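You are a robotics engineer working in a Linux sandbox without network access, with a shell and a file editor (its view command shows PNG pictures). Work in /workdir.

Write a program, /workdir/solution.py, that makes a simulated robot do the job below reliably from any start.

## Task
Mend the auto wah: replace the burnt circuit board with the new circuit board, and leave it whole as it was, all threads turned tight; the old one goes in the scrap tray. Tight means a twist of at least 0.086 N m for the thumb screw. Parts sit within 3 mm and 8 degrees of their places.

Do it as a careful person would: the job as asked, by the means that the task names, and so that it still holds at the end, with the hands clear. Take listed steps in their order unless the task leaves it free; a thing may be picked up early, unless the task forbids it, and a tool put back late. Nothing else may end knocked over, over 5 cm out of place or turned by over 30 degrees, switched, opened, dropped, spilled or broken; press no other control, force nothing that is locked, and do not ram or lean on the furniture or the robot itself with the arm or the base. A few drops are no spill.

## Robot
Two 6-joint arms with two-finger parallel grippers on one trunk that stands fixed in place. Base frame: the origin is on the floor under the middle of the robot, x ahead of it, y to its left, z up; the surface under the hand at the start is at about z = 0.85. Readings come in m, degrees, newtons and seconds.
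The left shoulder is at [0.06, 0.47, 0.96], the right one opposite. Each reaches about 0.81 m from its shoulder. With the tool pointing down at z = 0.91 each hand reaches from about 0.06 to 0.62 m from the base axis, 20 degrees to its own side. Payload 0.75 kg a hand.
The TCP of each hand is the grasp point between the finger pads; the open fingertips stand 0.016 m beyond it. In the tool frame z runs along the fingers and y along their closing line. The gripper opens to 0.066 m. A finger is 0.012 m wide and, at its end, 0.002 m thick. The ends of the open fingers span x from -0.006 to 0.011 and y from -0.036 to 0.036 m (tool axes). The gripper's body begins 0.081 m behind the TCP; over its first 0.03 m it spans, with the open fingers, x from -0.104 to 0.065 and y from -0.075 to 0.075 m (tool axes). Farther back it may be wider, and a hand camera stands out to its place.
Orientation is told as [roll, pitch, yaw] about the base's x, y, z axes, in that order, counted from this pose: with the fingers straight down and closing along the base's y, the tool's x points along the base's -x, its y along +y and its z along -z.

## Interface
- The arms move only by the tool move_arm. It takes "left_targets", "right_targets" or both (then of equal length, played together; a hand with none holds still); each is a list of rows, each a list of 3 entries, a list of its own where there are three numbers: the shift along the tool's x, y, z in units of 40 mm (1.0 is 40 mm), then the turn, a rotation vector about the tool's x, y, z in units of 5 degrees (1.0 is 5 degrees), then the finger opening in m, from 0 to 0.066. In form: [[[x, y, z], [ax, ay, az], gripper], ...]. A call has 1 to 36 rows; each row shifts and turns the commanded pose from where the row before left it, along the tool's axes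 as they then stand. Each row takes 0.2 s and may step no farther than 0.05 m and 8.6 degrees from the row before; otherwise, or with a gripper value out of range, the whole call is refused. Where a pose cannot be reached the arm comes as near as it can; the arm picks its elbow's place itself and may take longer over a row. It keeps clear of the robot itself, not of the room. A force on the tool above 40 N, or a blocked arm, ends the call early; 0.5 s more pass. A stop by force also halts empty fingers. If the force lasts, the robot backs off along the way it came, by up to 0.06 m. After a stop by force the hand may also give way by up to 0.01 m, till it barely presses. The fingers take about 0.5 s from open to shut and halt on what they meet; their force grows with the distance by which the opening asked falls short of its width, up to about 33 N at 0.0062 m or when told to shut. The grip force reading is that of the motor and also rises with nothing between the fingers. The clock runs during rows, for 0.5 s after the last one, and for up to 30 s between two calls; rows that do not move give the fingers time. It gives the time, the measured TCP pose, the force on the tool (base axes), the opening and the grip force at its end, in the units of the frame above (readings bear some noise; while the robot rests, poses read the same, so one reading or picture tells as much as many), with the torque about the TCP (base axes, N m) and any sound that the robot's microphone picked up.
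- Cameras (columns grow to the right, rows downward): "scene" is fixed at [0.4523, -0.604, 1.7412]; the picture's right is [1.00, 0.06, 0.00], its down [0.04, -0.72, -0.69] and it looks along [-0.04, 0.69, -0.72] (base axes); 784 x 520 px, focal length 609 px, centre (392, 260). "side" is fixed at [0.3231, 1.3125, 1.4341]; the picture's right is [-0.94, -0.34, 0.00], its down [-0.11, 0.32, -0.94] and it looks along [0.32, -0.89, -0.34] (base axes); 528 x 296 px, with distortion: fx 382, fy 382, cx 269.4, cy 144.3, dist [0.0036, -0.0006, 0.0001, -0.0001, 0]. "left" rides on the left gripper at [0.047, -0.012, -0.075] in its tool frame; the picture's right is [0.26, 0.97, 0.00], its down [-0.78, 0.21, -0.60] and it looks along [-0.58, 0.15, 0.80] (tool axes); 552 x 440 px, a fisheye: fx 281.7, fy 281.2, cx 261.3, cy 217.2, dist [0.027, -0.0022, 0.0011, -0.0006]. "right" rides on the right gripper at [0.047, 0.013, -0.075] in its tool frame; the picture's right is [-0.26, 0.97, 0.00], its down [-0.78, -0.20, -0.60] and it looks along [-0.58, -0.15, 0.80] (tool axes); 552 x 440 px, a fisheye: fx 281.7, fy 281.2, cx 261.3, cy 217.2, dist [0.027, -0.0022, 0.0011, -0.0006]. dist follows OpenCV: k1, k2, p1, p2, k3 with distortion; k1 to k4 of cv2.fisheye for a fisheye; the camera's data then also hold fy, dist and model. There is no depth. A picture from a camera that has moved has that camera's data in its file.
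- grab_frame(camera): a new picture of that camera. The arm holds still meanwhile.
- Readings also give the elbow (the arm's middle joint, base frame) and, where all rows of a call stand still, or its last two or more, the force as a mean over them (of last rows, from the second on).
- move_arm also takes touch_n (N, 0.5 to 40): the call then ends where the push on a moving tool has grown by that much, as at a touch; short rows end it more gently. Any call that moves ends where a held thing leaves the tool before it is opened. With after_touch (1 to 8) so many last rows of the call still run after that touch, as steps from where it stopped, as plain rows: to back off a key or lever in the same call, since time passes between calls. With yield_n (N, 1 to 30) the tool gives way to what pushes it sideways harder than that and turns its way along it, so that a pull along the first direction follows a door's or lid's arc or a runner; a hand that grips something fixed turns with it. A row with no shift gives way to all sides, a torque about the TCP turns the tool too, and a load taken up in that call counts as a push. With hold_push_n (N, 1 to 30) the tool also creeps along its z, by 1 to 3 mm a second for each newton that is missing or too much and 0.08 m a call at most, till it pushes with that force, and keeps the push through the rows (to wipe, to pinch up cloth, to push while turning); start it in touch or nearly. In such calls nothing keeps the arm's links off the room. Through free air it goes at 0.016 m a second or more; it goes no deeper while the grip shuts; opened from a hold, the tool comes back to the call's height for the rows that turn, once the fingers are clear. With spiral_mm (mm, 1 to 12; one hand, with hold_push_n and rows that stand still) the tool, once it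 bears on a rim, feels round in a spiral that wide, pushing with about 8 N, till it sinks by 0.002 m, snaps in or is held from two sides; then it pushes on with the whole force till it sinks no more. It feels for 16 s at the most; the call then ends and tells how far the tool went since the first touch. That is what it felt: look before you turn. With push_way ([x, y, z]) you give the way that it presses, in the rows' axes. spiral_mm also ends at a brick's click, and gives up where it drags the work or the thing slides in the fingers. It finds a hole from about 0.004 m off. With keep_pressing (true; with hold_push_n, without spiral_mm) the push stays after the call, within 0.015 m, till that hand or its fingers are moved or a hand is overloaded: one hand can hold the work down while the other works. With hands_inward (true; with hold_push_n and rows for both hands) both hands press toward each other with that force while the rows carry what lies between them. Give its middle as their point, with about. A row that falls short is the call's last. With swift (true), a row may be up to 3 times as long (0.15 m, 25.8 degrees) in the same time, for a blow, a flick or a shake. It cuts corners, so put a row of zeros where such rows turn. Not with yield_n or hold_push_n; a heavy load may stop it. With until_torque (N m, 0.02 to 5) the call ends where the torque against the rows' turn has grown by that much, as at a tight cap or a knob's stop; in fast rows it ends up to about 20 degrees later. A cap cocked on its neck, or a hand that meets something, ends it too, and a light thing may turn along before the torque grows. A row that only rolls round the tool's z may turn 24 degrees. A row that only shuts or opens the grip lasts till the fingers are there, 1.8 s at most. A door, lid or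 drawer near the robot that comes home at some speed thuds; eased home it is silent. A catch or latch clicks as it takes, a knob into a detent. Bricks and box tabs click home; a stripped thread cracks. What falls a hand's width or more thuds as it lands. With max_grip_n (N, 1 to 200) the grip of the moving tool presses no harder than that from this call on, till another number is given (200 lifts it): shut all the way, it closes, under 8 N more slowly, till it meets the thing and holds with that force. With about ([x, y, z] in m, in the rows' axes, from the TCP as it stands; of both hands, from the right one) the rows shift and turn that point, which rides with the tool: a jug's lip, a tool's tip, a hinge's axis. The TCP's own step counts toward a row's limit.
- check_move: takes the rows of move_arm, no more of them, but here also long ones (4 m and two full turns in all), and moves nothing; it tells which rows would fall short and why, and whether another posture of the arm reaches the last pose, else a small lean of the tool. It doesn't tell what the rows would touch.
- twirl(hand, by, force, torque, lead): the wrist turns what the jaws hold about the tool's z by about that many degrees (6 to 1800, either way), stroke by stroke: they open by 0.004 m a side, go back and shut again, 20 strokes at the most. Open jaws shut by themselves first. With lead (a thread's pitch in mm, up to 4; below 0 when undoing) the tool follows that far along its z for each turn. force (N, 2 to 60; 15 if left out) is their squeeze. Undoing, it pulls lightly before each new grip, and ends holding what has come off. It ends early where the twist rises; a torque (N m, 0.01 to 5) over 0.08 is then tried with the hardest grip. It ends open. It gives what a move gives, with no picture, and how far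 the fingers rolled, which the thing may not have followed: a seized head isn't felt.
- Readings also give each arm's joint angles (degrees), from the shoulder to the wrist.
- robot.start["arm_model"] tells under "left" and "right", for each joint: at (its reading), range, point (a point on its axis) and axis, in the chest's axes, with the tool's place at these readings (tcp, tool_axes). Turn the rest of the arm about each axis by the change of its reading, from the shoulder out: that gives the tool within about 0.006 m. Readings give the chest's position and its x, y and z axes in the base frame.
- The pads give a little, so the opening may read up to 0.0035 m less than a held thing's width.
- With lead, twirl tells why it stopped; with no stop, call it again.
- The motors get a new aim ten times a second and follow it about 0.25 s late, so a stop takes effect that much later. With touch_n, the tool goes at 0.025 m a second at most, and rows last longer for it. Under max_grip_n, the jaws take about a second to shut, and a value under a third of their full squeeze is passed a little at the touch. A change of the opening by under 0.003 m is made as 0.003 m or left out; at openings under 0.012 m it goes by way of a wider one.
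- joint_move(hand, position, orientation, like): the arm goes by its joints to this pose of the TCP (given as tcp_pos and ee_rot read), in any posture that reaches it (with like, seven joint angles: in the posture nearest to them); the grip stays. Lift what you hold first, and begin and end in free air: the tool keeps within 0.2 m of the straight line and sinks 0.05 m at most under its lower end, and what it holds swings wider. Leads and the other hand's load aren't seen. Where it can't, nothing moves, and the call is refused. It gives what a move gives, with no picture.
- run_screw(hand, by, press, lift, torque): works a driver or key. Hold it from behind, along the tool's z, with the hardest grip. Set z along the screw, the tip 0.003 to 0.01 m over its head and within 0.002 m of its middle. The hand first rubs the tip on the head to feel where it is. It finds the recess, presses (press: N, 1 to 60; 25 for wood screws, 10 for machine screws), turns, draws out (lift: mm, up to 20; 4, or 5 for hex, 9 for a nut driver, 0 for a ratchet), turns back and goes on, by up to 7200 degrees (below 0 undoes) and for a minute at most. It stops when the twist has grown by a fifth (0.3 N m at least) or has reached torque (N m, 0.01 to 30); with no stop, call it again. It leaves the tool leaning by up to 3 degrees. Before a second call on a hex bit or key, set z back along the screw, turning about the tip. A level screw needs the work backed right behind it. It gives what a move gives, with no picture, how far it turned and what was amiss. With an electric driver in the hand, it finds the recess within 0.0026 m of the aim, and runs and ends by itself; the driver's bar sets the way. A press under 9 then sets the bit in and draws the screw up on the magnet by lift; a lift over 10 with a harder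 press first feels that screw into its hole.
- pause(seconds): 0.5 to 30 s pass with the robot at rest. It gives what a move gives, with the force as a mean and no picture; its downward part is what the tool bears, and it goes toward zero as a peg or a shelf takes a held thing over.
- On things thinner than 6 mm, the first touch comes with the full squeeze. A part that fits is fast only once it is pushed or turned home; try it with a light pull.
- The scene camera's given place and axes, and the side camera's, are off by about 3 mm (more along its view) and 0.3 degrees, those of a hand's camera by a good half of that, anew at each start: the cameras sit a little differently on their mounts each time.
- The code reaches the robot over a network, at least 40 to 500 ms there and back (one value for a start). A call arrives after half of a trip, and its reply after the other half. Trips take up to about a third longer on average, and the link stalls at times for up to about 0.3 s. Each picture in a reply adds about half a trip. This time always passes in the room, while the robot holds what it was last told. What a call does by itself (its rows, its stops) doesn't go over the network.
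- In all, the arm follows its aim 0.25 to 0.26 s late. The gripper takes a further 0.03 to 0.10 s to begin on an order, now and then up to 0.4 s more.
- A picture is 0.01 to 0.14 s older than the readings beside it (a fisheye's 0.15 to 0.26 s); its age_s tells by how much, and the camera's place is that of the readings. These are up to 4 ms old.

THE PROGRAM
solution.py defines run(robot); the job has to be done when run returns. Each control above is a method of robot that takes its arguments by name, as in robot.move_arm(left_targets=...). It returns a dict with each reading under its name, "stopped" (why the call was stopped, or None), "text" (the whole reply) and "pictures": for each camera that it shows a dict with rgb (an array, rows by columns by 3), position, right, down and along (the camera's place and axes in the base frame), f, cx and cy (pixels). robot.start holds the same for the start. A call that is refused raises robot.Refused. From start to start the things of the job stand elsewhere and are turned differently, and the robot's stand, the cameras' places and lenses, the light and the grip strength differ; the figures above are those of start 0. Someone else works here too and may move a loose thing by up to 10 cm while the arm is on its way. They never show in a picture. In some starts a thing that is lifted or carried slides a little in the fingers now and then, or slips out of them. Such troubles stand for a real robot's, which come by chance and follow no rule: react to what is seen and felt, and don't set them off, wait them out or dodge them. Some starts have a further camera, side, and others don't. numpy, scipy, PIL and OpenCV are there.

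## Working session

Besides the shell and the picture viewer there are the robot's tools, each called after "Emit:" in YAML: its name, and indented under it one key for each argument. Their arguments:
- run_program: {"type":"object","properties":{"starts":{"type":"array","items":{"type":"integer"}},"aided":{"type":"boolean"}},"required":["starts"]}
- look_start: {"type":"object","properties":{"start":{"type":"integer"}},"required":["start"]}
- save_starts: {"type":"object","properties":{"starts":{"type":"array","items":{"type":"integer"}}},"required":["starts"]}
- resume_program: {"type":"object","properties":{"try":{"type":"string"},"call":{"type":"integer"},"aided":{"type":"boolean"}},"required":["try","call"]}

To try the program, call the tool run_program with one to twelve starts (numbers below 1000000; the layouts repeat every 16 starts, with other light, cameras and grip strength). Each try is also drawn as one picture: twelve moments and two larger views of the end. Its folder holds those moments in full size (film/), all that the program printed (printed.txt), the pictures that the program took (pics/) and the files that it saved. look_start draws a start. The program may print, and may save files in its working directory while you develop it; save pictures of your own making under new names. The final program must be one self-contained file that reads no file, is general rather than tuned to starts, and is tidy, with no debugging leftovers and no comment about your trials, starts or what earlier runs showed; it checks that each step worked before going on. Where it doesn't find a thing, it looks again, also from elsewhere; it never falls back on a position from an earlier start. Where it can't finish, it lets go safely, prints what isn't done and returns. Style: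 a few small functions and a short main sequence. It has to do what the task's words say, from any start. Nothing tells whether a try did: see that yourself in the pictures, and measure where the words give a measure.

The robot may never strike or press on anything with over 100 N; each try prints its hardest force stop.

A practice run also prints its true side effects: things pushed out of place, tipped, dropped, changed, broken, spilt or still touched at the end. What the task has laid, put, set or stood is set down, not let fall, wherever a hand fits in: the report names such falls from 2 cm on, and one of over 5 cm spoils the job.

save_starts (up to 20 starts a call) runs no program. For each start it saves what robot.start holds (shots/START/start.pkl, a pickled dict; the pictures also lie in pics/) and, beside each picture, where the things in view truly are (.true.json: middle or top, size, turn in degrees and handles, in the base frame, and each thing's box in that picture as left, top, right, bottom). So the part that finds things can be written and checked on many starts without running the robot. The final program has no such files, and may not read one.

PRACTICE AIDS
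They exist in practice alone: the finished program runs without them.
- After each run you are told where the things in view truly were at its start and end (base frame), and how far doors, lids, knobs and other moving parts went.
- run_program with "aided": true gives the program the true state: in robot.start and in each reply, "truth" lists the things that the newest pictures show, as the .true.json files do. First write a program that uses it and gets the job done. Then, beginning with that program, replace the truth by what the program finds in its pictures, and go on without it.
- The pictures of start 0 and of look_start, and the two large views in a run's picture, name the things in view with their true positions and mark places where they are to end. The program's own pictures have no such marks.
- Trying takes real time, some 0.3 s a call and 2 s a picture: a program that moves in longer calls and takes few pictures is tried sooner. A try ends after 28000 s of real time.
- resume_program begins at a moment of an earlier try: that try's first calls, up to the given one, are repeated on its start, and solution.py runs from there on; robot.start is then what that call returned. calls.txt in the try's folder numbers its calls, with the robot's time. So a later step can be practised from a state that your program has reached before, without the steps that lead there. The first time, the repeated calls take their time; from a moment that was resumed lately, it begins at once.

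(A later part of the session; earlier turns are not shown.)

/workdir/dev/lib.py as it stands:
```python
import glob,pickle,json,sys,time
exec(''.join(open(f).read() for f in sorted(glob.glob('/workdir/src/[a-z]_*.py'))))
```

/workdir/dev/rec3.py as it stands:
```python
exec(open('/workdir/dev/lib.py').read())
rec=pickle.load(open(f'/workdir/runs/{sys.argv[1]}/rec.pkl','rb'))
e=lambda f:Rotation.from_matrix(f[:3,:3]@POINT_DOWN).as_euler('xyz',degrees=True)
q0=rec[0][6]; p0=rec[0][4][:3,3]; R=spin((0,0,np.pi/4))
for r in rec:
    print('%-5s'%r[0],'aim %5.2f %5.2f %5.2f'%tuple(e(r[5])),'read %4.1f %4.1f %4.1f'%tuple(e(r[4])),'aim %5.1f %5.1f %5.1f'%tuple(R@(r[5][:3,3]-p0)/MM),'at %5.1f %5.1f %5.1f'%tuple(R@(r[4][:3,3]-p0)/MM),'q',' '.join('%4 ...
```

```bash
cd /workdir && for r in runs/019*; do echo "== $r"; awk '/=== STEP put the battery back/{f=1} /=== STEP put the back plate/{f=0} f' $r/log.txt | grep -E "pressed to|rubbed to|TRUE blue|TROUBLE" | cut -c1-130 | head -24; done
```

```text
== runs/019_start0
== runs/019_start10
   pressed to [-0.3 -1.4  2.9 -3.5 -2.7 -0. ]
   rubbed to [-1.2 -1.8  3.1 -3.7 -2.3 -0.9]
   TRUE blue battery [0.412, 0.004, 0.898] -89.0 12 [0.885, 0.912]
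   rubbed to [-2.3 -2.3  4.2 -4.1 -0.9 -0.8]
   TRUE blue battery [0.412, 0.003, 0.898] -89.0 11 [0.885, 0.912]
!!! TROUBLE the battery doesn't go home #375 t=675
   TRUE blue battery [0.412, 0.003, 0.898] -89.0 11 [0.885, 0.912]
   TRUE blue battery [0.519, 0.179, 0.858] -87.0 0 [0.85, 0.867]
   pressed to [-0.3 -1.5  4.5 -0.5 -0.4 -0.1]
   rubbed to [ 4.3  0.1  3.9 -0.2 -7.5  2.5]
   TRUE blue battery [0.414, 0.004, 0.898] -87.0 9 [0.885, 0.91]
   rubbed to [ 4.7  0.1  3.6 -0.3 -8.1  2.4]
   TRUE blue battery [0.414, 0.004, 0.898] -87.0 9 [0.885, 0.91]
!!! TROUBLE the battery doesn't go home #447 t=788
   TRUE blue battery [0.414, 0.004, 0.898] -87.0 9 [0.885, 0.91]
   TRUE blue battery [0.516, 0.179, 0.858] -89.0 0 [0.85, 0.867]
   pressed to [ 0.2  0.2 -0.6 -0.  -0.5  0. ]
   rubbed to [-0.4 -0.1 -0.4 -0.3 -0.2  0.1]
   TRUE blue battery [0.41, 0.004, 0.894] -90.0 1 [0.885, 0.903]
   TRUE blue battery [0.411, 0.004, 0.894] -90.0 0 [0.886, 0.903]
== runs/019_start11
   pressed to [ 2.3 -1.6  5.5 -0.9 -0.6 -0.5]
   rubbed to [ 2.4 -1.4  4.7 -1.1 -2.  -1.4]
   TRUE blue battery [0.413, 0.152, 0.899] -91.0 3 [0.889, 0.909]
   rubbed to [ 2.5 -1.4  4.3 -1.4 -3.3 -1.4]
   TRUE blue battery [0.413, 0.152, 0.899] -91.0 5 [0.888, 0.909]
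!!! TROUBLE the battery doesn't go home #537 t=1001
   TRUE blue battery [0.413, 0.152, 0.899] -91.0 5 [0.888, 0.909]
   TRUE blue battery [0.514, 0.313, 0.858] -91.0 0 [0.85, 0.867]
   pressed to [ 1.6 -1.7  3.8 -0.5 -1.  -0.4]
   rubbed to [ 1.3 -1.   3.4 -0.5 -4.5 -0.5]
   TRUE blue battery [0.412, 0.153, 0.897] -90.0 8 [0.885, 0.909]
   rubbed to [ 1.6 -1.1  3.3 -0.5 -5.7 -0.5]
   TRUE blue battery [0.412, 0.153, 0.897] -90.0 8 [0.885, 0.909]
!!! TROUBLE the battery doesn't go home #599 t=1101
   TRUE blue battery [0.412, 0.153, 0.897] -90.0 8 [0.885, 0.909]
   TRUE blue battery [0.514, 0.313, 0.858] -90.0 0 [0.85, 0.867]
   pressed to [-0.5 -0.4 -0.4 -0.2 -0.4 -0.2]
   rubbed to [-0.4 -0.  -0.6 -0.4 -0.1 -0.4]
   TRUE blue battery [0.41, 0.155, 0.894] -91.0 0 [0.885, 0.902]
   TRUE blue battery [0.41, 0.155, 0.894] -91.0 0 [0.886, 0.903]
== runs/019_start13
== runs/019_start15
   pressed to [-0.1 -0.1 -0.2 -0.3 -0.3 -0.1]
   rubbed to [ 0.3 -0.2 -0.7 -0.1  0.4  0.1]
   TRUE blue battery [0.411, 0.054, 0.894] -90.0 0 [0.885, 0.902]
   TRUE blue battery [0.411, 0.054, 0.894] -90.0 0 [0.886, 0.903]
== runs/019_start2
   pressed to [ 1.6 -2.   5.5 -1.  -0.5 -0.8]
   rubbed to [ 2.2 -1.6  5.6 -1.3 -0.8 -1.3]
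   TRUE blue battery [0.362, 0.103, 0.9] -90.0 1 [0.89, 0.909]
   rubbed to [ 2.2 -1.6  5.3 -1.6 -1.7 -1.5]
   TRUE blue battery [0.362, 0.103, 0.899] -90.0 3 [0.89, 0.909]
!!! TROUBLE the battery doesn't go home #388 t=694
   TRUE blue battery [0.362, 0.103, 0.899] -90.0 3 [0.89, 0.909]
   TRUE blue battery [0.3, -0.02, 0.858] -90.0 0 [0.85, 0.867]
!!! TROUBLE the battery has shifted #430 t=752
   TRUE blue battery [0.253, 0.024, 0.858] -91.0 0 [0.85, 0.867]
== runs/019_start3
== runs/019_start5
   pressed to [ 1.  -1.4  2.3 -6.1 -5.   0.6]
   rubbed to [ 0.4 -1.3  2.1 -5.7 -5.3  0.6]
   TRUE blue battery [0.41, 0.003, 0.899] -88.0 14 [0.885, 0.914]
   rubbed to [ 0.3 -1.4  1.9 -5.4 -5.6  0.6]
   TRUE blue battery [0.41, 0.003, 0.899] -88.0 14 [0.885, 0.914]
!!! TROUBLE the battery doesn't go home #405 t=681
   TRUE blue battery [0.41, 0.003, 0.899] -88.0 14 [0.885, 0.914]
   TRUE blue battery [0.515, 0.225, 0.858] -89.0 0 [0.85, 0.867]
   pressed to [ 0.9 -3.6  7.3 -3.3 -1.7  0. ]
   rubbed to [ 1.5 -4.5  8.3 -3.7 -4.6  0.4]
   TRUE blue battery [0.413, 0.001, 0.9] -88.0 2 [0.891, 0.909]
   rubbed to [ 1.2 -4.8  8.4 -4.1 -5.5  0.2]
   TRUE blue battery [0.413, 0.0, 0.9] -88.0 2 [0.891, 0.909]
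!!! TROUBLE the battery doesn't go home #486 t=803
   TRUE blue battery [0.413, 0.0, 0.9] -88.0 2 [0.891, 0.909]
   TRUE blue battery [0.52, 0.194, 0.858] -88.0 0 [0.85, 0.867]
   pressed to [ 0.1  0.1  2.8 -5.2 -3.8  0.4]
   rubbed to [ 0.3 -1.1  2.5 -5.1 -4.   0.5]
   TRUE blue battery [0.41, 0.004, 0.9] -88.0 16 [0.884, 0.915]
   rubbed to [ 0.  -1.3  2.3 -4.9 -4.3  0.6]
   TRUE blue battery [0.41, 0.003, 0.9] -88.0 15 [0.884, 0.915]
!!! TROUBLE the battery doesn't go home #560 t=910
   TRUE blue battery [0.41, 0.003, 0.9] -88.0 15 [0.884, 0.915]
   TRUE blue battery [0.517, 0.211, 0.858] -90.0 0 [0.85, 0.867]
== runs/019_start6
   pressed to [-0.7 -0.2 -0.4  0.2 -0.3  0.3]
   rubbed to [ 0.2  0.8 -0.5  0.7 -0.1  0.8]
   TRUE blue battery [0.359, -0.046, 0.894] -89.0 1 [0.885, 0.903]
   TRUE blue battery [0.359, -0.047, 0.894] -89.0 0 [0.886, 0.903]
== runs/019_start9
   pressed to [ 1.5 -1.6  4.5  0.1 -1.2 -0.1]
   rubbed to [ 1.3 -1.2  4.   0.2 -5.1 -0.3]
   TRUE blue battery [0.361, 0.154, 0.897] -90.0 8 [0.885, 0.909]
   rubbed to [ 1.8 -1.1  3.6  0.1 -6.2 -0.4]
   TRUE blue battery [0.361, 0.154, 0.897] -90.0 8 [0.885, 0.909]
!!! TROUBLE the battery doesn't go home #355 t=652
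   TRUE blue battery [0.361, 0.154, 0.897] -90.0 8 [0.885, 0.909]
   TRUE blue battery [0.3, 0.016, 0.858] -91.0 0 [0.85, 0.867]
   pressed to [ 1.7 -1.9  4.6 -1.1 -0.6 -0.2]
   rubbed to [ 1.4 -1.3  3.7 -1.3 -4.1 -0.2]
   TRUE blue battery [0.361, 0.154, 0.897] -90.0 8 [0.885, 0.909]
   rubbed to [ 1.8 -1.2  3.5 -1.  -5.4 -0.3]
   TRUE blue battery [0.361, 0.154, 0.897] -90.0 8 [0.885, 0.909]
!!! TROUBLE the battery doesn't go home #418 t=763
   TRUE blue battery [0.361, 0.154, 0.897] -90.0 8 [0.885, 0.909]
   TRUE blue battery [0.299, 0.017, 0.858] -90.0 0 [0.85, 0.867]
   pressed to [ 1.6 -1.8  5.1 -1.  -0.5 -0.3]
   rubbed to [ 1.7 -1.4  4.9 -1.1 -2.4 -1.1]
   TRUE blue battery [0.362, 0.153, 0.899] -91.0 4 [0.888, 0.909]
   rubbed to [ 1.6 -1.2  3.6 -0.9 -4.6 -0.4]
   TRUE blue battery [0.361, 0.154, 0.897] -90.0 8 [0.885, 0.909]
!!! TROUBLE the battery doesn't go home #492 t=888
   TRUE blue battery [0.361, 0.154, 0.897] -90.0 8 [0.885, 0.909]
   TRUE blue battery [0.3, 0.018, 0.858] -90.0 0 [0.85, 0.867]
```

```bash
cd /workdir && for r in runs/019*; do echo "== $r"; awk '/=== STEP fit the new/{f=1} /=== STEP put the burnt/{f=0} f' $r/log.txt | grep -E "lowered to|pressed to|rubbed to|TRUE new|TROUBLE" | cut -c1-130 | head -12; done; for r in runs/019*; do echo "== $r"; awk '/=== STEP put the back plate/{f=1} /=== STEP tighten the first/{f=0} f' $r/log.txt | grep -E "pressed to|rubbed to|TRUE back|TROUBLE" | cut -c1-130 | head -12; done
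```

```text
== runs/019_start0
== runs/019_start10
   lowered to [-0.2 -0.1 -1.   0.1 -0.2  0.1]
   lowered to [ 2.   1.7  9.3  1.1 -0.5 -0.1]
   lowered to [ 2.4  2.1  9.4  1.3 -0.6  0.1]
   lowered to [ 2.8  2.   9.1  1.2 -0.5  0.4]
!!! TROUBLE the way down is blocked #261 t=494
   TRUE new circuit board [0.412, 0.022, 0.909] -89.0 12 [0.889, 0.928]
   TRUE new circuit board [0.38, -0.149, 0.859] -90.0 0 [0.85, 0.868]
   lowered to [ 0.6 -0.1 -0.9 -0.1  0.  -0.1]
   lowered to [ 0.5  0.1  1.   0.5 -0.2  0.1]
   pressed to [ 0.3  0.6  0.1  0.8 -0.3  0. ]
   rubbed to [ 0.1  0.4  0.4  0.1  0.2 -0.2]
   TRUE new circuit board [0.41, 0.021, 0.893] -90.0 0 [0.884, 0.902]
== runs/019_start11
   TRUE new circuit board [0.337, 0.008, 0.859] 89.0 0 [0.85, 0.868]
   lowered to [-1.7  0.1 -2.9  0.5  0.3  0. ]
   lowered to [ 0.5 -1.3  4.9 -0.2 -0.9  0. ]
   pressed to [ 1.3 -1.   1.7 -0.2 -0.6 -0. ]
   rubbed to [ 0.1 -0.7  0.7 -2.1  0.1  0.2]
   TRUE new circuit board [0.411, 0.17, 0.895] -90.0 2 [0.884, 0.905]
   rubbed to [-0.2 -0.4 -0.   0.  -0.1  0.5]
   TRUE new circuit board [0.411, 0.169, 0.893] -90.0 0 [0.884, 0.902]
   TRUE new circuit board [0.411, 0.17, 0.893] -90.0 0 [0.884, 0.902]
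== runs/019_start13
   lowered to [-1.6  0.2 -6.2 -0.3  0.3 -0.1]
   lowered to [-0.8  0.3 -0.1 -0.4 -0.4  0.3]
   pressed to [ 0.6  1.   0.8  0.  -0.3  0.4]
   rubbed to [-0.   0.2  0.3  0.4  0.3 -0.1]
   TRUE new circuit board [0.41, -0.029, 0.893] -90.0 0 [0.884, 0.902]
   TRUE new circuit board [0.41, -0.029, 0.893] -90.0 0 [0.884, 0.902]
== runs/019_start15
   lowered to [-1.7  1.2 -1.6  0.6  0.3 -0.3]
   lowered to [-0.6  0.3  1.8 -0.4 -0.3  0.2]
   pressed to [ 0.3 -0.2  0.7 -0.7 -0.1 -0. ]
   rubbed to [ 0.  -0.3  0.1 -0.5 -0.4  0.3]
   TRUE new circuit board [0.411, 0.07, 0.893] -90.0 1 [0.884, 0.903]
   TRUE new circuit board [0.411, 0.07, 0.893] -90.0 0 [0.884, 0.902]
== runs/019_start2
   lowered to [ 1.5 -0.1  2.2 -0.1  0.1  0.1]
   lowered to [ 0.5  0.5  2.4 -0.4  0.2 -0.1]
   pressed to [ 0.1 -0.2  1.3 -0.9  0.1 -0.1]
   rubbed to [-0.2 -0.1  0.7 -1.5  0.1  0.5]
   TRUE new circuit board [0.36, 0.12, 0.894] -89.0 2 [0.884, 0.904]
   TRUE new circuit board [0.36, 0.12, 0.893] -90.0 0 [0.884, 0.902]
== runs/019_start3
== runs/019_start5
   lowered to [-1.3 -0.7 -1.1  0.1 -0.   0.4]
   lowered to [-0.6 -0.9 -0.8 -0.2 -0.2  0.1]
   pressed to [-0.1  0.4  0.2  0.3 -0.3  0.2]
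   rubbed to [-0.1  0.4  0.1 -0.1  0.   0.4]
   TRUE new circuit board [0.409, 0.019, 0.893] -90.0 0 [0.884, 0.902]
   TRUE new circuit board [0.409, 0.019, 0.893] -90.0 0 [0.884, 0.902]
== runs/019_start6
   lowered to [-1.   0.1 -1.3 -0.2 -0.5 -0.2]
   lowered to [-0.5 -0.1 -0.6 -0.1 -0.3  0. ]
   pressed to [ 0.1 -0.  -0.1 -0.  -0.5  0.3]
   rubbed to [-0.1  0.4 -0.1 -0.  -0.6  0.3]
   TRUE new circuit board [0.359, -0.031, 0.893] -90.0 0 [0.884, 0.902]
   TRUE new circuit board [0.359, -0.031, 0.893] -90.0 0 [0.884, 0.902]
== runs/019_start9
   lowered to [ 0.2  1.5  3.4 -0.3  0.  -0.3]
   lowered to [-0.3  0.9  2.6 -0.3  0.1  0.1]
   pressed to [-0.2  0.3 -0.1 -0.4  0.2  0. ]
   rubbed to [ 0.1  0.4 -0.1 -0.1 -0.1  0.3]
   TRUE new circuit board [0.36, 0.171, 0.893] -90.0 0 [0.884, 0.902]
   TRUE new circuit board [0.36, 0.171, 0.893] -90.0 0 [0.884, 0.902]
== runs/019_start0
== runs/019_start10
   pressed to [-0.1  0.2 -0.5 -0.2  0.1 -0.1]
   rubbed to [ 0.6 -0.3 -0.4  0.3 -0.1 -0. ]
   TRUE back plate [0.411, 0.019, 0.912] -90.0 0 [0.905, 0.919]
   TRUE back plate [0.411, 0.019, 0.912] -90.0 0 [0.905, 0.919]
== runs/019_start11
   pressed to [ 0.7 -0.8 -0.5 -0.3 -0.5 -0.1]
   rubbed to [ 0.5 -0.7 -0.4  0.3  0.   0. ]
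   TRUE back plate [0.411, 0.17, 0.912] -90.0 0 [0.905, 0.919]
   TRUE back plate [0.411, 0.17, 0.912] -90.0 0 [0.905, 0.919]
== runs/019_start13
== runs/019_start15
!!! TROUBLE the left hand was stopped: stopped in row 7 (left hand): the held thing left the tool; the commanded pose is now the m
   TRUE back plate [0.405, 0.248, 0.857] -90.0 0 [0.85, 0.864]
== runs/019_start2
== runs/019_start3
== runs/019_start5
   pressed to [ 0.4 -1.2 -0.  -0.3 -0.3  0. ]
   rubbed to [ 0.5 -0.9 -0.3  0.5 -0.2  0.2]
   TRUE back plate [0.41, 0.019, 0.912] -90.0 0 [0.905, 0.919]
   TRUE back plate [0.41, 0.019, 0.912] -90.0 0 [0.905, 0.919]
== runs/019_start6
   pressed to [-0.4  0.2  0.2 -0.3 -0.2  0.1]
   rubbed to [ 0.2  0.2  0.3  0.1 -0.2  0.2]
   TRUE back plate [0.36, -0.03, 0.912] -90.0 0 [0.905, 0.919]
   TRUE back plate [0.359, -0.03, 0.912] -90.0 0 [0.905, 0.919]
== runs/019_start9
   pressed to [ 0.4 -0.4  0.1 -0.5 -0.5 -0.1]
   rubbed to [ 0.3 -0.3  0.2  0.3  0.1  0.1]
   TRUE back plate [0.36, 0.17, 0.912] -90.0 0 [0.905, 0.919]
   TRUE back plate [0.36, 0.17, 0.912] -90.0 0 [0.905, 0.919]
```

```bash
cd /workdir && python3 dev/rec3.py 023_start3 | sed -n 14,92p | awk 'NR%2==1'
```

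```text
z     aim -0.21  0.07 -0.18 read  0.1  0.2 -0.1 aim   0.8  -0.1  -8.2 at  -0.3  -0.1  -7.6 q  0.0  0.3  1.1  0.0 -1.2  0.0
yaw   aim -0.21  0.07  0.02 read  0.1  0.3 -0.1 aim   0.8  -0.1  -8.2 at  -0.7   0.0  -7.9 q  0.0  0.3  1.2  0.0 -1.3  0.0
yaw   aim -0.21  0.07  0.22 read  0.1  0.3 -0.1 aim   0.8  -0.1  -8.2 at  -0.8  -0.1  -8.2 q  0.0  0.3  1.2  0.0 -1.3  0.0
yaw   aim -0.21  0.07  0.42 read  0.1  0.3  0.2 aim   0.8  -0.1  -8.2 at  -0.6   0.2  -8.4 q  0.0  0.3  1.2  0.0 -1.3  0.3
yaw   aim -0.21  0.07  0.62 read  0.2  0.4  0.2 aim   0.8  -0.1  -8.2 at  -0.8   0.2  -8.7 q  0.0  0.3  1.2  0.0 -1.3  0.3
yaw   aim -0.21  0.07  0.82 read  0.2  0.4  0.4 aim   0.8  -0.1  -8.2 at  -0.8   0.1  -8.9 q  0.0  0.4  1.3  0.0 -1.3  0.5
yaw   aim -0.21  0.07  1.02 read  0.2  0.4  0.4 aim   0.8  -0.1  -8.2 at  -0.8   0.1  -9.1 q  0.0  0.4  1.3  0.0 -1.3  0.5
yaw   aim -0.21  0.07  1.22 read  0.2  0.4  0.7 aim   0.8  -0.1  -8.2 at  -0.8   0.0  -9.3 q  0.0  0.4  1.3  0.0 -1.3  0.9
yaw   aim -0.21  0.07  1.42 read  0.2  0.5  1.0 aim   0.8  -0.1  -8.2 at  -1.0   0.0  -9.5 q  0.0  0.4  1.3  0.0 -1.3  1.1
yaw   aim -0.21  0.07  1.62 read  0.3  0.5  1.0 aim   0.8  -0.1  -8.2 at  -1.1   0.0  -9.6 q  0.0  0.4  1.3  0.0 -1.3  1.1
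yaw   aim -0.21  0.07  1.82 read  0.3  0.5  1.4 aim   0.8  -0.1  -8.2 at  -1.1   0.0  -9.7 q  0.0  0.4  1.3  0.0 -1.3  1.5
yaw   aim -0.21  0.07  2.02 read  0.3  0.5  1.7 aim   0.8  -0.1  -8.2 at  -1.1  -0.1  -9.8 q  0.0  0.5  1.3  0.0 -1.2  1.8
yaw   aim -0.21  0.07  2.22 read  0.4  0.6  1.7 aim   0.8  -0.1  -8.2 at  -1.4  -0.1 -10.0 q  0.0  0.5  1.3  0.0 -1.2  1.8
yaw   aim -0.21  0.07  1.76 read  0.4  0.6  1.7 aim   0.8  -0.1  -8.2 at  -1.3  -0.1 -10.1 q  0.0  0.5  1.3  0.0 -1.2  1.8
yaw   aim -0.21  0.07  1.30 read  0.4  0.6  1.2 aim   0.8  -0.1  -8.2 at  -1.3  -0.0 -10.5 q  0.0  0.5  1.3  0.0 -1.1  1.3
yaw   aim -0.21  0.07  0.84 read  0.2  0.5  0.8 aim   0.8  -0.1  -8.2 at  -0.8  -0.1 -11.5 q  0.0  0.5  1.4  0.1 -1.5  0.9
yaw   aim -0.21  0.07  0.38 read  0.3  0.7  0.4 aim   0.8  -0.1  -8.2 at  -1.4   0.0 -11.6 q  0.0  0.5  1.4  0.1 -1.4  0.4
yaw   aim -0.21  0.07 -0.08 read  0.4  0.6  0.2 aim   0.8  -0.1  -8.2 at  -1.5   0.2 -11.4 q  0.0  0.6  1.4  0.0 -1.3  0.3
yaw   aim -0.21  0.07 -0.54 read  0.3  0.6 -0.7 aim   0.8  -0.1  -8.2 at  -1.1   0.1 -11.4 q  0.0  0.6  1.4  0.0 -1.4 -0.6
roll  aim -0.01  0.07 -0.54 read  0.4  0.7 -0.7 aim   0.8  -0.1  -8.2 at  -1.5   0.1 -11.4 q  0.0  0.6  1.4  0.0 -1.3 -0.6
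roll  aim  0.19  0.07 -0.54 read  0.4  0.7 -0.7 aim   0.8  -0.1  -8.2 at  -1.4   0.0 -11.4 q  0.0  0.6  1.4  0.0 -1.3 -0.6
roll  aim  0.39  0.07 -0.54 read  0.9  0.5 -0.6 aim   0.8  -0.1  -8.2 at  -2.3   0.6 -11.1 q  0.1  0.6  1.3 -0.4 -1.0 -0.3
roll  aim  0.59  0.07 -0.54 read  1.1  0.7 -0.6 aim   0.8  -0.1  -8.2 at  -2.8   0.7 -10.6 q  0.1  0.6  1.2 -0.5 -0.6 -0.3
roll  aim  0.79  0.07 -0.54 read  1.1  0.7 -0.6 aim   0.8  -0.1  -8.2 at  -2.6   0.6 -10.7 q  0.1  0.7  1.1 -0.5 -0.6 -0.3
roll  aim  0.99  0.08 -0.54 read  1.1  0.7 -0.6 aim   0.8  -0.1  -8.2 at  -2.5   0.6 -10.6 q  0.1  0.7  1.0 -0.5 -0.6 -0.3
roll  aim  1.19  0.08 -0.54 read  1.8  0.7 -0.6 aim   0.8  -0.1  -8.2 at  -2.8   1.0 -11.1 q  0.3  1.0  0.6 -1.0  0.1 -0.1
roll  aim  1.38  0.08 -0.54 read  1.8  0.7 -0.6 aim   0.8  -0.1  -8.2 at  -2.5   1.0 -11.0 q  0.3  1.1  0.6 -1.0  0.1 -0.1
roll  aim  1.58  0.08 -0.54 read  1.9  0.6 -0.6 aim   0.8  -0.1  -8.2 at  -2.2   0.6 -11.0 q  0.4  1.1  0.5 -1.1  0.1  0.1
roll  aim  1.78  0.08 -0.53 read  2.3  0.8 -0.6 aim   0.8  -0.1  -8.2 at  -2.2   0.8 -10.6 q  0.4  1.3  0.1 -1.2  0.7  0.2
roll  aim  1.98  0.09 -0.53 read  2.4  0.8 -0.5 aim   0.8  -0.1  -8.2 at  -1.7   0.8 -10.9 q  0.5  1.5 -0.1 -1.3  0.8  0.3
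roll  aim  2.18  0.09 -0.53 read  2.4  0.8 -0.5 aim   0.8  -0.1  -8.2 at  -1.6   0.8 -11.0 q  0.5  1.5 -0.1 -1.3  0.8  0.3
pitch aim  2.18  0.39 -0.53 read  2.6  0.9 -0.5 aim   0.8  -0.1  -8.2 at  -2.4   0.7 -11.0 q  0.5  1.5 -0.1 -1.3  1.0  0.3
pitch aim  2.18  0.69 -0.53 read  2.8  1.1 -0.5 aim   0.8  -0.1  -8.2 at  -2.4   0.4 -11.8 q  0.5  1.8 -0.4 -1.3  1.3  0.3
pitch aim  2.18  0.99 -0.53 read  2.7  1.1 -0.5 aim   0.8  -0.1  -8.2 at  -2.1   0.4 -11.7 q  0.5  1.8 -0.4 -1.3  1.3  0.3
pitch aim  2.17  1.29 -0.53 read  3.0  1.7 -0.5 aim   0.8  -0.1  -8.2 at  -1.8  -0.5 -11.0 q  0.5  2.3 -1.3 -1.1  2.3  0.3
pitch aim  2.17  1.59 -0.53 read  2.8  1.9 -0.5 aim   0.8  -0.1  -8.2 at  -1.7  -1.4 -10.9 q  0.5  2.3 -1.3 -0.8  2.3  0.2
pitch aim  2.17  1.89 -0.53 read  2.8  2.0 -0.5 aim   0.8  -0.1  -8.2 at  -1.6  -1.5 -10.9 q  0.5  2.3 -1.4 -0.8  2.3  0.2
pitch aim  2.17  2.19 -0.53 read  2.7  2.7 -0.6 aim   0.8  -0.1  -8.2 at  -1.7  -0.7 -11.0 q  0.1  2.7 -1.8 -0.1  2.9 -0.4
pitch aim  2.16  2.49 -0.53 read  2.7  2.8 -0.6 aim   0.8  -0.1  -8.2 at  -1.6  -0.6 -10.6 q  0.1  2.7 -2.0 -0.1  3.1 -0.4
rad   aim  2.16  2.49 -0.53 read  2.8  2.9 -0.6 aim   1.8  -0.1  -8.2 at  -1.0  -0.6 -10.5 q  0.1  2.9 -2.3 -0.1  3.4 -0.4
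```

```bash
cd /workdir && for r in runs/019*; do echo "== $r"; grep -E "TROUBLE|=== STEP (take off|tighten the first|end)" $r/log.txt | cut -c1-150 | head -12; grep "TRUE thumb" $r/log.txt | tail -2; done; grep -n -B12 -A3 "held thing left" runs/019_start15/log.txt | cut -c1-200 | head -40;  grep -n -B6 -A3 "held thing left" runs/019_start13/log.txt | cut -c1-200 | head -30
```

```text
== runs/019_start0
=== STEP take off the back plate #130 t=234
!!! TROUBLE the burnt board can't be lined up with the scrap tray #231 t=366
!!! TROUBLE row 10 steps farther than a row can; nothing moved #236 t=371
!!! TROUBLE row 10 steps farther than a row can; nothing moved #239 t=373
!!! TROUBLE row 10 steps farther than a row can; nothing moved #242 t=374
!!! TROUBLE row 10 steps farther than a row can; nothing moved #245 t=376
!!! TROUBLE row 10 steps farther than a row can; nothing moved #248 t=377
!!! TROUBLE row 10 steps farther than a row can; nothing moved #251 t=378
!!! TROUBLE row 10 steps farther than a row can; nothing moved #254 t=380
!!! TROUBLE row 10 steps farther than a row can; nothing moved #257 t=381
   TRUE thumb screw [0.359, 0.296, 0.861] 23.0 0 [0.85, 0.872]
   TRUE thumb screw [0.359, 0.194, 0.861] -38.0 0 [0.85, 0.872]
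== runs/019_start10
=== STEP take off the back plate #120 t=251
!!! TROUBLE the way down is blocked #261 t=494
!!! TROUBLE the battery doesn't go home #375 t=675
!!! TROUBLE the battery doesn't go home #447 t=788
=== STEP tighten the first screw #578 t=972
!!! TROUBLE the grip on a thumb screw failed #591 t=989
!!! TROUBLE the grip on a thumb screw failed #607 t=1012
!!! TROUBLE the grip on a thumb screw failed #625 t=1036
!!! TROUBLE the grip on a thumb screw failed #642 t=1061
!!! TROUBLE the grip on a thumb screw failed #659 t=1084
!!! TROUBLE the grip on a thumb screw failed #675 t=1108
   TRUE thumb screw [0.464, 0.112, 0.858] 55.0 90 [0.848, 0.867]
   TRUE thumb screw [0.411, -0.025, 0.916] 22.0 48 [0.9, 0.931]
== runs/019_start11
!!! TROUBLE a thumb screw doesn't come loose #81 t=166
!!! TROUBLE a thumb screw doesn't come loose #223 t=449
=== STEP take off the back plate #278 t=562
!!! TROUBLE the battery doesn't go home #537 t=1001
!!! TROUBLE the battery doesn't go home #599 t=1101
=== STEP tighten the first screw #719 t=1275
=== STEP end #848 t=1583
   TRUE thumb screw [0.411, 0.22, 0.91] 60.0 0 [0.899, 0.92]
   TRUE thumb screw [0.411, 0.118, 0.91] -112.0 0 [0.899, 0.92]
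== runs/019_start13
=== STEP take off the back plate #134 t=240
!!! TROUBLE the way down is blocked #224 t=382
!!! TROUBLE the left hand was stopped: stopped in row 3 (left hand): the held thing left the tool; the commanded pose is now the measured one #419 t=6
   TRUE thumb screw [0.292, 0.115, 0.861] 114.0 0 [0.85, 0.872]
   TRUE thumb screw [0.394, 0.114, 0.86] 119.0 28 [0.845, 0.875]
== runs/019_start15
=== STEP take off the back plate #123 t=210
!!! TROUBLE the left hand was stopped: stopped in row 7 (left hand): the held thing left the tool; the commanded pose is now the measured one #362 t=5
   TRUE thumb screw [0.403, 0.3, 0.86] 26.0 23 [0.846, 0.875]
   TRUE thumb screw [0.402, 0.197, 0.86] 27.0 27 [0.846, 0.874]
== runs/019_start2
=== STEP take off the back plate #113 t=233
!!! TROUBLE the battery doesn't go home #388 t=694
!!! TROUBLE the battery has shifted #430 t=752
   TRUE thumb screw [0.361, 0.345, 0.861] 24.0 0 [0.85, 0.872]
   TRUE thumb screw [0.361, 0.243, 0.861] 24.0 0 [0.85, 0.872]
== runs/019_start3
=== STEP take off the back plate #121 t=226
!!! TROUBLE the burnt board can't be lined up with the scrap tray #226 t=361
!!! TROUBLE row 10 steps farther than a row can; nothing moved #231 t=367
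!!! TROUBLE row 10 steps farther than a row can; nothing moved #234 t=368
!!! TROUBLE row 10 steps farther than a row can; nothing moved #237 t=370
!!! TROUBLE row 10 steps farther than a row can; nothing moved #240 t=371
!!! TROUBLE row 10 steps farther than a row can; nothing moved #243 t=373
!!! TROUBLE row 10 steps farther than a row can; nothing moved #246 t=374
!!! TROUBLE row 10 steps farther than a row can; nothing moved #249 t=376
!!! TROUBLE row 10 steps farther than a row can; nothing moved #252 t=377
   TRUE thumb screw [0.357, 0.3, 0.86] 16.0 27 [0.845, 0.875]
   TRUE thumb screw [0.354, 0.197, 0.86] 24.0 27 [0.845, 0.875]
== runs/019_start5
=== STEP take off the back plate #128 t=247
!!! TROUBLE the way down is blocked #225 t=403
!!! TROUBLE the battery doesn't go home #405 t=681
!!! TROUBLE the battery doesn't go home #486 t=803
!!! TROUBLE the battery doesn't go home #560 t=910
=== STEP tighten the first screw #684 t=1078
!!! TROUBLE the grip on a thumb screw failed #709 t=1115
!!! TROUBLE the grip on a thumb screw failed #730 t=1140
!!! TROUBLE the grip on a thumb screw failed #746 t=1163
!!! TROUBLE the grip on a thumb screw failed #764 t=1186
!!! TROUBLE the grip on a thumb screw failed #780 t=1208
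   TRUE thumb screw [0.492, 0.158, 0.861] 150.0 180 [0.85, 0.871]
   TRUE thumb screw [0.406, -0.027, 0.916] 33.0 49 [0.901, 0.93]
== runs/019_start6
=== STEP take off the back plate #123 t=247
=== STEP tighten the first screw #396 t=671
!!! TROUBLE the grip on a thumb screw failed #457 t=784
!!! TROUBLE the grip on a thumb screw failed #473 t=811
!!! TROUBLE the grip on a thumb screw failed #491 t=839
!!! TROUBLE the grip on a thumb screw failed #509 t=868
!!! TROUBLE the grip on a thumb screw failed #525 t=895
!!! TROUBLE the grip on a thumb screw failed #542 t=923
!!! TROUBLE the grip on a thumb screw failed #558 t=950
!!! TROUBLE the grip on a thumb screw failed #575 t=977
   TRUE thumb screw [0.36, 0.021, 0.912] -62.0 0 [0.901, 0.922]
   TRUE thumb screw [0.313, -0.146, 0.856] 81.0 63 [0.841, 0.871]
== runs/019_start9
=== STEP take off the back plate #120 t=256
!!! TROUBLE the battery doesn't go home #355 t=652
!!! TROUBLE the battery doesn't go home #418 t=763
!!! TROUBLE the battery doesn't go home #492 t=888
=== STEP tighten the first screw #612 t=1079
=== STEP end #721 t=1357
   TRUE thumb screw [0.361, 0.22, 0.91] -19.0 0 [0.899, 0.92]
   TRUE thumb screw [0.361, 0.118, 0.91] -6.0 0 [0.899, 0.92]
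258-   miss [-0.3  0.5  1.9 -0.1  0.3  0.1] bias [-0.4 -2.3  2.6 -0.4 -0.3  0.1] 
259-   LOOK 64 #347 left [-0.9 -0.7  0.8  1.3 -0.2 -3. ] case 0.88 [408.1, 67.3, 908.0] [0.0, 0.0, 0.1]
260-   miss [-0.1  0.8 -0.4  0.2  0.   0. ] bias [-0.4 -2.1  2.5 -0.4 -0.3  0.1] 
261-   miss [ 0.1 -0.1  3.1 -0.1 -0.  -0. ] bias [-0.4 -2.1  4.1 -0.4 -0.3  0.1] 
262-   LOOK 65 #352 left [-0.9 -0.6  0.4  1.1  0.1 -3. ] plate 0.98 [407.2, 241.7, 853.0] [0.0, 0.0, -0.0]
263-   miss [ 1.1 -0.8 -2.9  0.3 -0.2  0. ] bias [-0.  -2.4  2.6 -0.3 -0.3  0.1] 
264-   miss [ 0.9 -0.1 -1.1  0.3 -0.3  0. ] bias [ 0.3 -2.5  2.3 -0.3 -0.4  0.1] 
265-   LOOK 66 #356 left [-0.7 -0.5  0.7  0.9  0.2 -3.2] plate 0.96 [407.2, 241.7, 853.0] [0.0, 0.0, -0.0]
266-   miss [ 0.9 -0.7 -1.2 -0.   0.1  0.2] bias [ 0.6 -2.7  1.8 -0.3 -0.3  0.2] 
267-   LOOK 67 #359 left [-0.4 -0.7  0.8  0.9  0.3 -3.2] plate 0.94 [407.2, 241.7, 853.0] [0.0, 0.0, -0.0]
268-   miss [ 0.3 -0.2 -0.3  0.1  0.2  0. ] bias [ 0.7 -2.7  1.7 -0.3 -0.3  0.2] 
269-#361 gripped left t=518.0 tool [0.4087 0.2417 0.8744] [-1.1, -0.4, 3.1] F [4.9, -3.4, 0.4] T [0.24, 0.01, -0.05] gap 0.0352 32.7 
270:#362 send left t=520.5 tool [0.4079 0.2418 0.8867] [-1.1, -0.1, 3.3] F [-0.4, 0.9, 0.4] T [0.03, 0.0, -0.01] gap 0.0 24.4 stopped in row 7 (left hand): the held thing left the tool; the commanded 
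271:!!! TROUBLE the left hand was stopped: stopped in row 7 (left hand): the held thing left the tool; the commanded pose is now the measured one #362 t=520
272-   TRUE new circuit board [0.411, 0.07, 0.893] -90.0 0 [0.884, 0.902]
273-   TRUE blue battery [0.411, 0.054, 0.894] -90.0 0 [0.886, 0.903]
274-   TRUE back plate [0.405, 0.248, 0.857] -90.0 0 [0.85, 0.864]
309-   miss [ 0.4 -0.7  0.3  0.2 -0.   0.1] bias [ 0.9 -2.7  3.3  0.1 -0.4  0.1] 
310-   miss [-0.6  1.1 -1.3  0.4 -0.2 -0.1] bias [ 0.7 -2.3  2.9  0.1 -0.4  0. ] 
311-   LOOK 72 #415 left [-4.6  1.9  1.4 -2.2 -0.5  2.3] board 0.87 [467.5, 134.5, 850.0] [0.0, 0.0, 0.2]
312-   miss [-0.1  0.1 -0.3  0.  -0.4  0.1] bias [ 0.7 -2.3  2.8  0.1 -0.4  0.1] 
313-#417 gripped left t=654.1 tool [0.4672 0.1619 0.872 ] [1.1, -2.2, 87.8] F [-7.3, 6.0, -0.3] T [-0.1, -0.25, -0.02] gap 0.0186 33.0 
314-   miss [-0.3  0.1  3.7 -0.4 -0.4 -0. ] bias [ 0.6 -2.2  4.8 -0.1 -0.6  0.1] 
315:#419 send left t=658.2 tool [0.4677 0.162  0.9069] [1.7, -2.8, 87.6] F [4.2, -1.7, 2.4] T [0.21, 0.18, 0.03] gap 0.0 25.4 stopped in row 3 (left hand): the held thing left the tool; the commanded 
316:!!! TROUBLE the left hand was stopped: stopped in row 3 (left hand): the held thing left the tool; the commanded pose is now the measured one #419 t=658
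317-   TRUE new circuit board [0.41, -0.029, 0.893] -90.0 0 [0.884, 0.902]
318-   TRUE blue battery [0.379, -0.289, 0.858] -89.0 0 [0.85, 0.867]
319-   TRUE back plate [0.344, 0.116, 0.857] 2.0 0 [0.85, 0.864]
```

```bash
cd /workdir && for s in 9 11 6; do echo == $s; grep -E "turned|TRUE thumb" runs/019_start$s/log.txt | sed -e 's/tool \[[^]]*\]//' | cut -c1-230 | head -20; done
```

```text
== 9
   TRUE thumb screw [0.364, 0.394, 0.861] 25.0 0 [0.85, 0.872]
   TRUE thumb screw [0.367, 0.292, 0.861] 31.0 0 [0.85, 0.872]
   TRUE thumb screw [0.364, 0.394, 0.861] 25.0 0 [0.85, 0.872]
   TRUE thumb screw [0.367, 0.292, 0.861] 31.0 0 [0.85, 0.872]
   TRUE thumb screw [0.364, 0.394, 0.861] 25.0 0 [0.85, 0.872]
   TRUE thumb screw [0.367, 0.292, 0.861] 31.0 0 [0.85, 0.872]
#625 turned 3.5 left t=1105.6  [-5.9, 0.2, 153.9] F [1.5, -2.3, 4.8] T [-0.04, 0.17, 0.08] gap 0.0144 32.6 
#631 turned 2.9 left t=1123.2  [-5.8, 0.0, 154.0] F [0.8, -2.2, 5.0] T [-0.12, 0.01, 0.09] gap 0.0144 32.8 
#637 turned 2.3 left t=1140.8  [-5.7, -0.2, 154.2] F [-3.2, 1.2, 0.8] T [-0.13, -0.12, 0.04] gap 0.0144 32.8 
#643 turned 1.8 left t=1158.5  [-5.5, -0.2, 154.1] F [-0.8, 0.0, 5.8] T [0.0, -0.13, 0.02] gap 0.0144 32.8 
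#650 turned 1.0 left t=1177.2  [-6.1, 0.0, 153.6] F [-1.4, 1.3, 3.0] T [0.02, -0.06, 0.02] gap 0.0143 32.8 
#656 turned 0.1 left t=1194.8  [-6.1, 0.1, 153.9] F [-2.0, 1.8, 3.3] T [-0.22, 0.0, 0.06] gap 0.0144 32.6 
#662 turned -0.5 left t=1212.3  [1.7, 5.9, -104.5] F [1.4, -0.3, 0.7] T [0.07, 0.19, -0.09] gap 0.0144 32.7 stopped in row 25 (left hand): the torque grew by the amount asked; the commanded pose is now the measured one
   TRUE thumb screw [0.359, 0.222, 0.91] -19.0 0 [0.899, 0.92]
   TRUE thumb screw [0.359, 0.12, 0.914] 28.0 0 [0.903, 0.925]
#680 turned 3.5 left t=1247.2  [-6.1, -0.6, 144.1] F [-1.1, 2.0, 4.0] T [-0.01, -0.1, 0.05] gap 0.0143 32.8 
#686 turned 2.9 left t=1264.8  [-6.1, -0.9, 144.0] F [-5.1, 6.0, 0.7] T [-0.07, -0.17, -0.01] gap 0.0144 32.8 
#693 turned 2.2 left t=1283.6  [-6.1, -1.0, 144.2] F [-2.1, 3.8, 2.9] T [-0.1, -0.15, 0.05] gap 0.0144 33.1 
#700 turned 1.4 left t=1302.3  [-6.1, -0.9, 144.0] F [-4.8, 6.2, 0.8] T [0.03, -0.27, -0.03] gap 0.0144 32.8 
#706 turned 0.7 left t=1320.0  [-6.1, -1.1, 144.4] F [0.0, 1.0, 3.8] T [0.31, 0.09, 0.04] gap 0.0144 33.1 
== 11
   TRUE thumb screw [0.411, 0.222, 0.914] -89.0 0 [0.904, 0.925]
   TRUE thumb screw [0.411, 0.119, 0.91] -90.0 0 [0.899, 0.92]
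   TRUE thumb screw [0.411, 0.22, 0.914] 31.0 0 [0.903, 0.925]
   TRUE thumb screw [0.41, 0.119, 0.914] -94.0 0 [0.903, 0.925]
   TRUE thumb screw [0.407, 0.397, 0.86] 23.0 28 [0.845, 0.875]
   TRUE thumb screw [0.408, 0.296, 0.86] 28.0 27 [0.845, 0.875]
   TRUE thumb screw [0.407, 0.397, 0.86] 23.0 28 [0.845, 0.875]
   TRUE thumb screw [0.408, 0.296, 0.86] 28.0 27 [0.845, 0.875]
#733 turned 5.3 left t=1299.1  [1.2, 0.4, 160.3] F [-7.1, 4.6, 0.5] T [-0.06, 0.02, 0.04] gap 0.0142 33.5 
#739 turned 4.6 left t=1315.7  [1.1, 0.4, 159.8] F [-4.1, 3.4, 1.2] T [0.09, -0.16, -0.01] gap 0.0146 32.7 
#746 turned 4.0 left t=1333.2  [1.4, 0.8, 160.3] F [-0.3, -0.4, 3.2] T [0.39, 0.18, -0.02] gap 0.0142 33.0 
#753 turned 3.3 left t=1350.8  [1.3, 0.3, 160.2] F [-5.3, 3.4, 3.5] T [0.16, -0.14, 0.03] gap 0.0142 33.0 
#759 turned 2.7 left t=1367.4  [1.4, 0.2, 160.5] F [-0.6, -0.4, 2.7] T [0.11, 0.05, 0.08] gap 0.0146 32.4 
#765 turned 2.0 left t=1384.0  [1.3, 0.1, 160.3] F [-3.7, 2.4, 2.8] T [0.14, -0.07, 0.01] gap 0.0142 33.1 
#771 turned 1.3 left t=1400.6  [1.2, 0.1, 160.2] F [-4.3, 1.3, 2.6] T [0.32, -0.02, 0.04] gap 0.0142 32.8 
#777 turned 0.7 left t=1415.5  [-0.6, -1.1, -87.1] F [3.6, -3.0, 2.6] T [0.16, 0.23, -0.21] gap 0.0146 33.0 stopped in row 24 (left hand): the torque grew by the amount asked; the commanded pose is now the measured one
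   TRUE thumb screw [0.411, 0.22, 0.91] 59.0 0 [0.899, 0.92]
   TRUE thumb screw [0.411, 0.124, 0.916] 23.0 48 [0.901, 0.931]
#795 turned 3.5 left t=1446.1  [0.5, -0.1, 150.4] F [-4.4, 4.7, 0.7] T [0.08, -0.06, -0.04] gap 0.0148 33.0 
#802 turned 3.5 left t=1463.9  [0.4, 0.2, 150.1] F [-0.4, 0.0, 5.2] T [0.16, 0.0, 0.0] gap 0.0146 32.4 
== 6
#419 turned 3.7 left t=704.6  [1.5, 0.8, 138.9] F [-3.2, 4.8, 2.1] T [0.05, -0.17, 0.05] gap 0.0146 33.1 
#425 turned 3.1 left t=721.4  [1.8, 0.6, 139.1] F [1.5, -4.1, 6.7] T [0.22, -0.06, 0.05] gap 0.0143 32.7 
#433 turned 2.5 left t=740.1  [1.7, 0.6, 139.2] F [6.1, -8.7, 9.8] T [0.43, -0.01, -0.02] gap 0.0146 33.3 
#440 turned 1.8 left t=755.7  [0.3, -2.0, -123.0] F [5.3, -7.7, 2.3] T [0.15, -0.1, -0.09] gap 0.0143 32.9 stopped in row 26 (left hand): the torque grew by the amount asked; the commanded pose is now the measured one
   TRUE thumb screw [0.36, 0.021, 0.912] -62.0 0 [0.901, 0.922]
   TRUE thumb screw [0.313, -0.146, 0.856] 81.0 63 [0.841, 0.871]
   TRUE thumb screw [0.36, 0.021, 0.912] -62.0 0 [0.901, 0.922]
   TRUE thumb screw [0.313, -0.146, 0.856] 81.0 63 [0.841, 0.871]
   TRUE thumb screw [0.36, 0.021, 0.912] -62.0 0 [0.901, 0.922]
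   TRUE thumb screw [0.313, -0.146, 0.856] 81.0 63 [0.841, 0.871]
   TRUE thumb screw [0.36, 0.021, 0.912] -62.0 0 [0.901, 0.922]
   TRUE thumb screw [0.313, -0.146, 0.856] 81.0 63 [0.841, 0.871]
   TRUE thumb screw [0.36, 0.021, 0.912] -62.0 0 [0.901, 0.922]
   TRUE thumb screw [0.313, -0.146, 0.856] 81.0 63 [0.841, 0.871]
   TRUE thumb screw [0.36, 0.021, 0.912] -62.0 0 [0.901, 0.922]
   TRUE thumb screw [0.313, -0.146, 0.856] 81.0 63 [0.841, 0.871]
   TRUE thumb screw [0.36, 0.021, 0.912] -62.0 0 [0.901, 0.922]
   TRUE thumb screw [0.313, -0.146, 0.856] 81.0 63 [0.841, 0.871]
   TRUE thumb screw [0.36, 0.021, 0.912] -62.0 0 [0.901, 0.922]
   TRUE thumb screw [0.313, -0.146, 0.856] 81.0 63 [0.841, 0.871]
```

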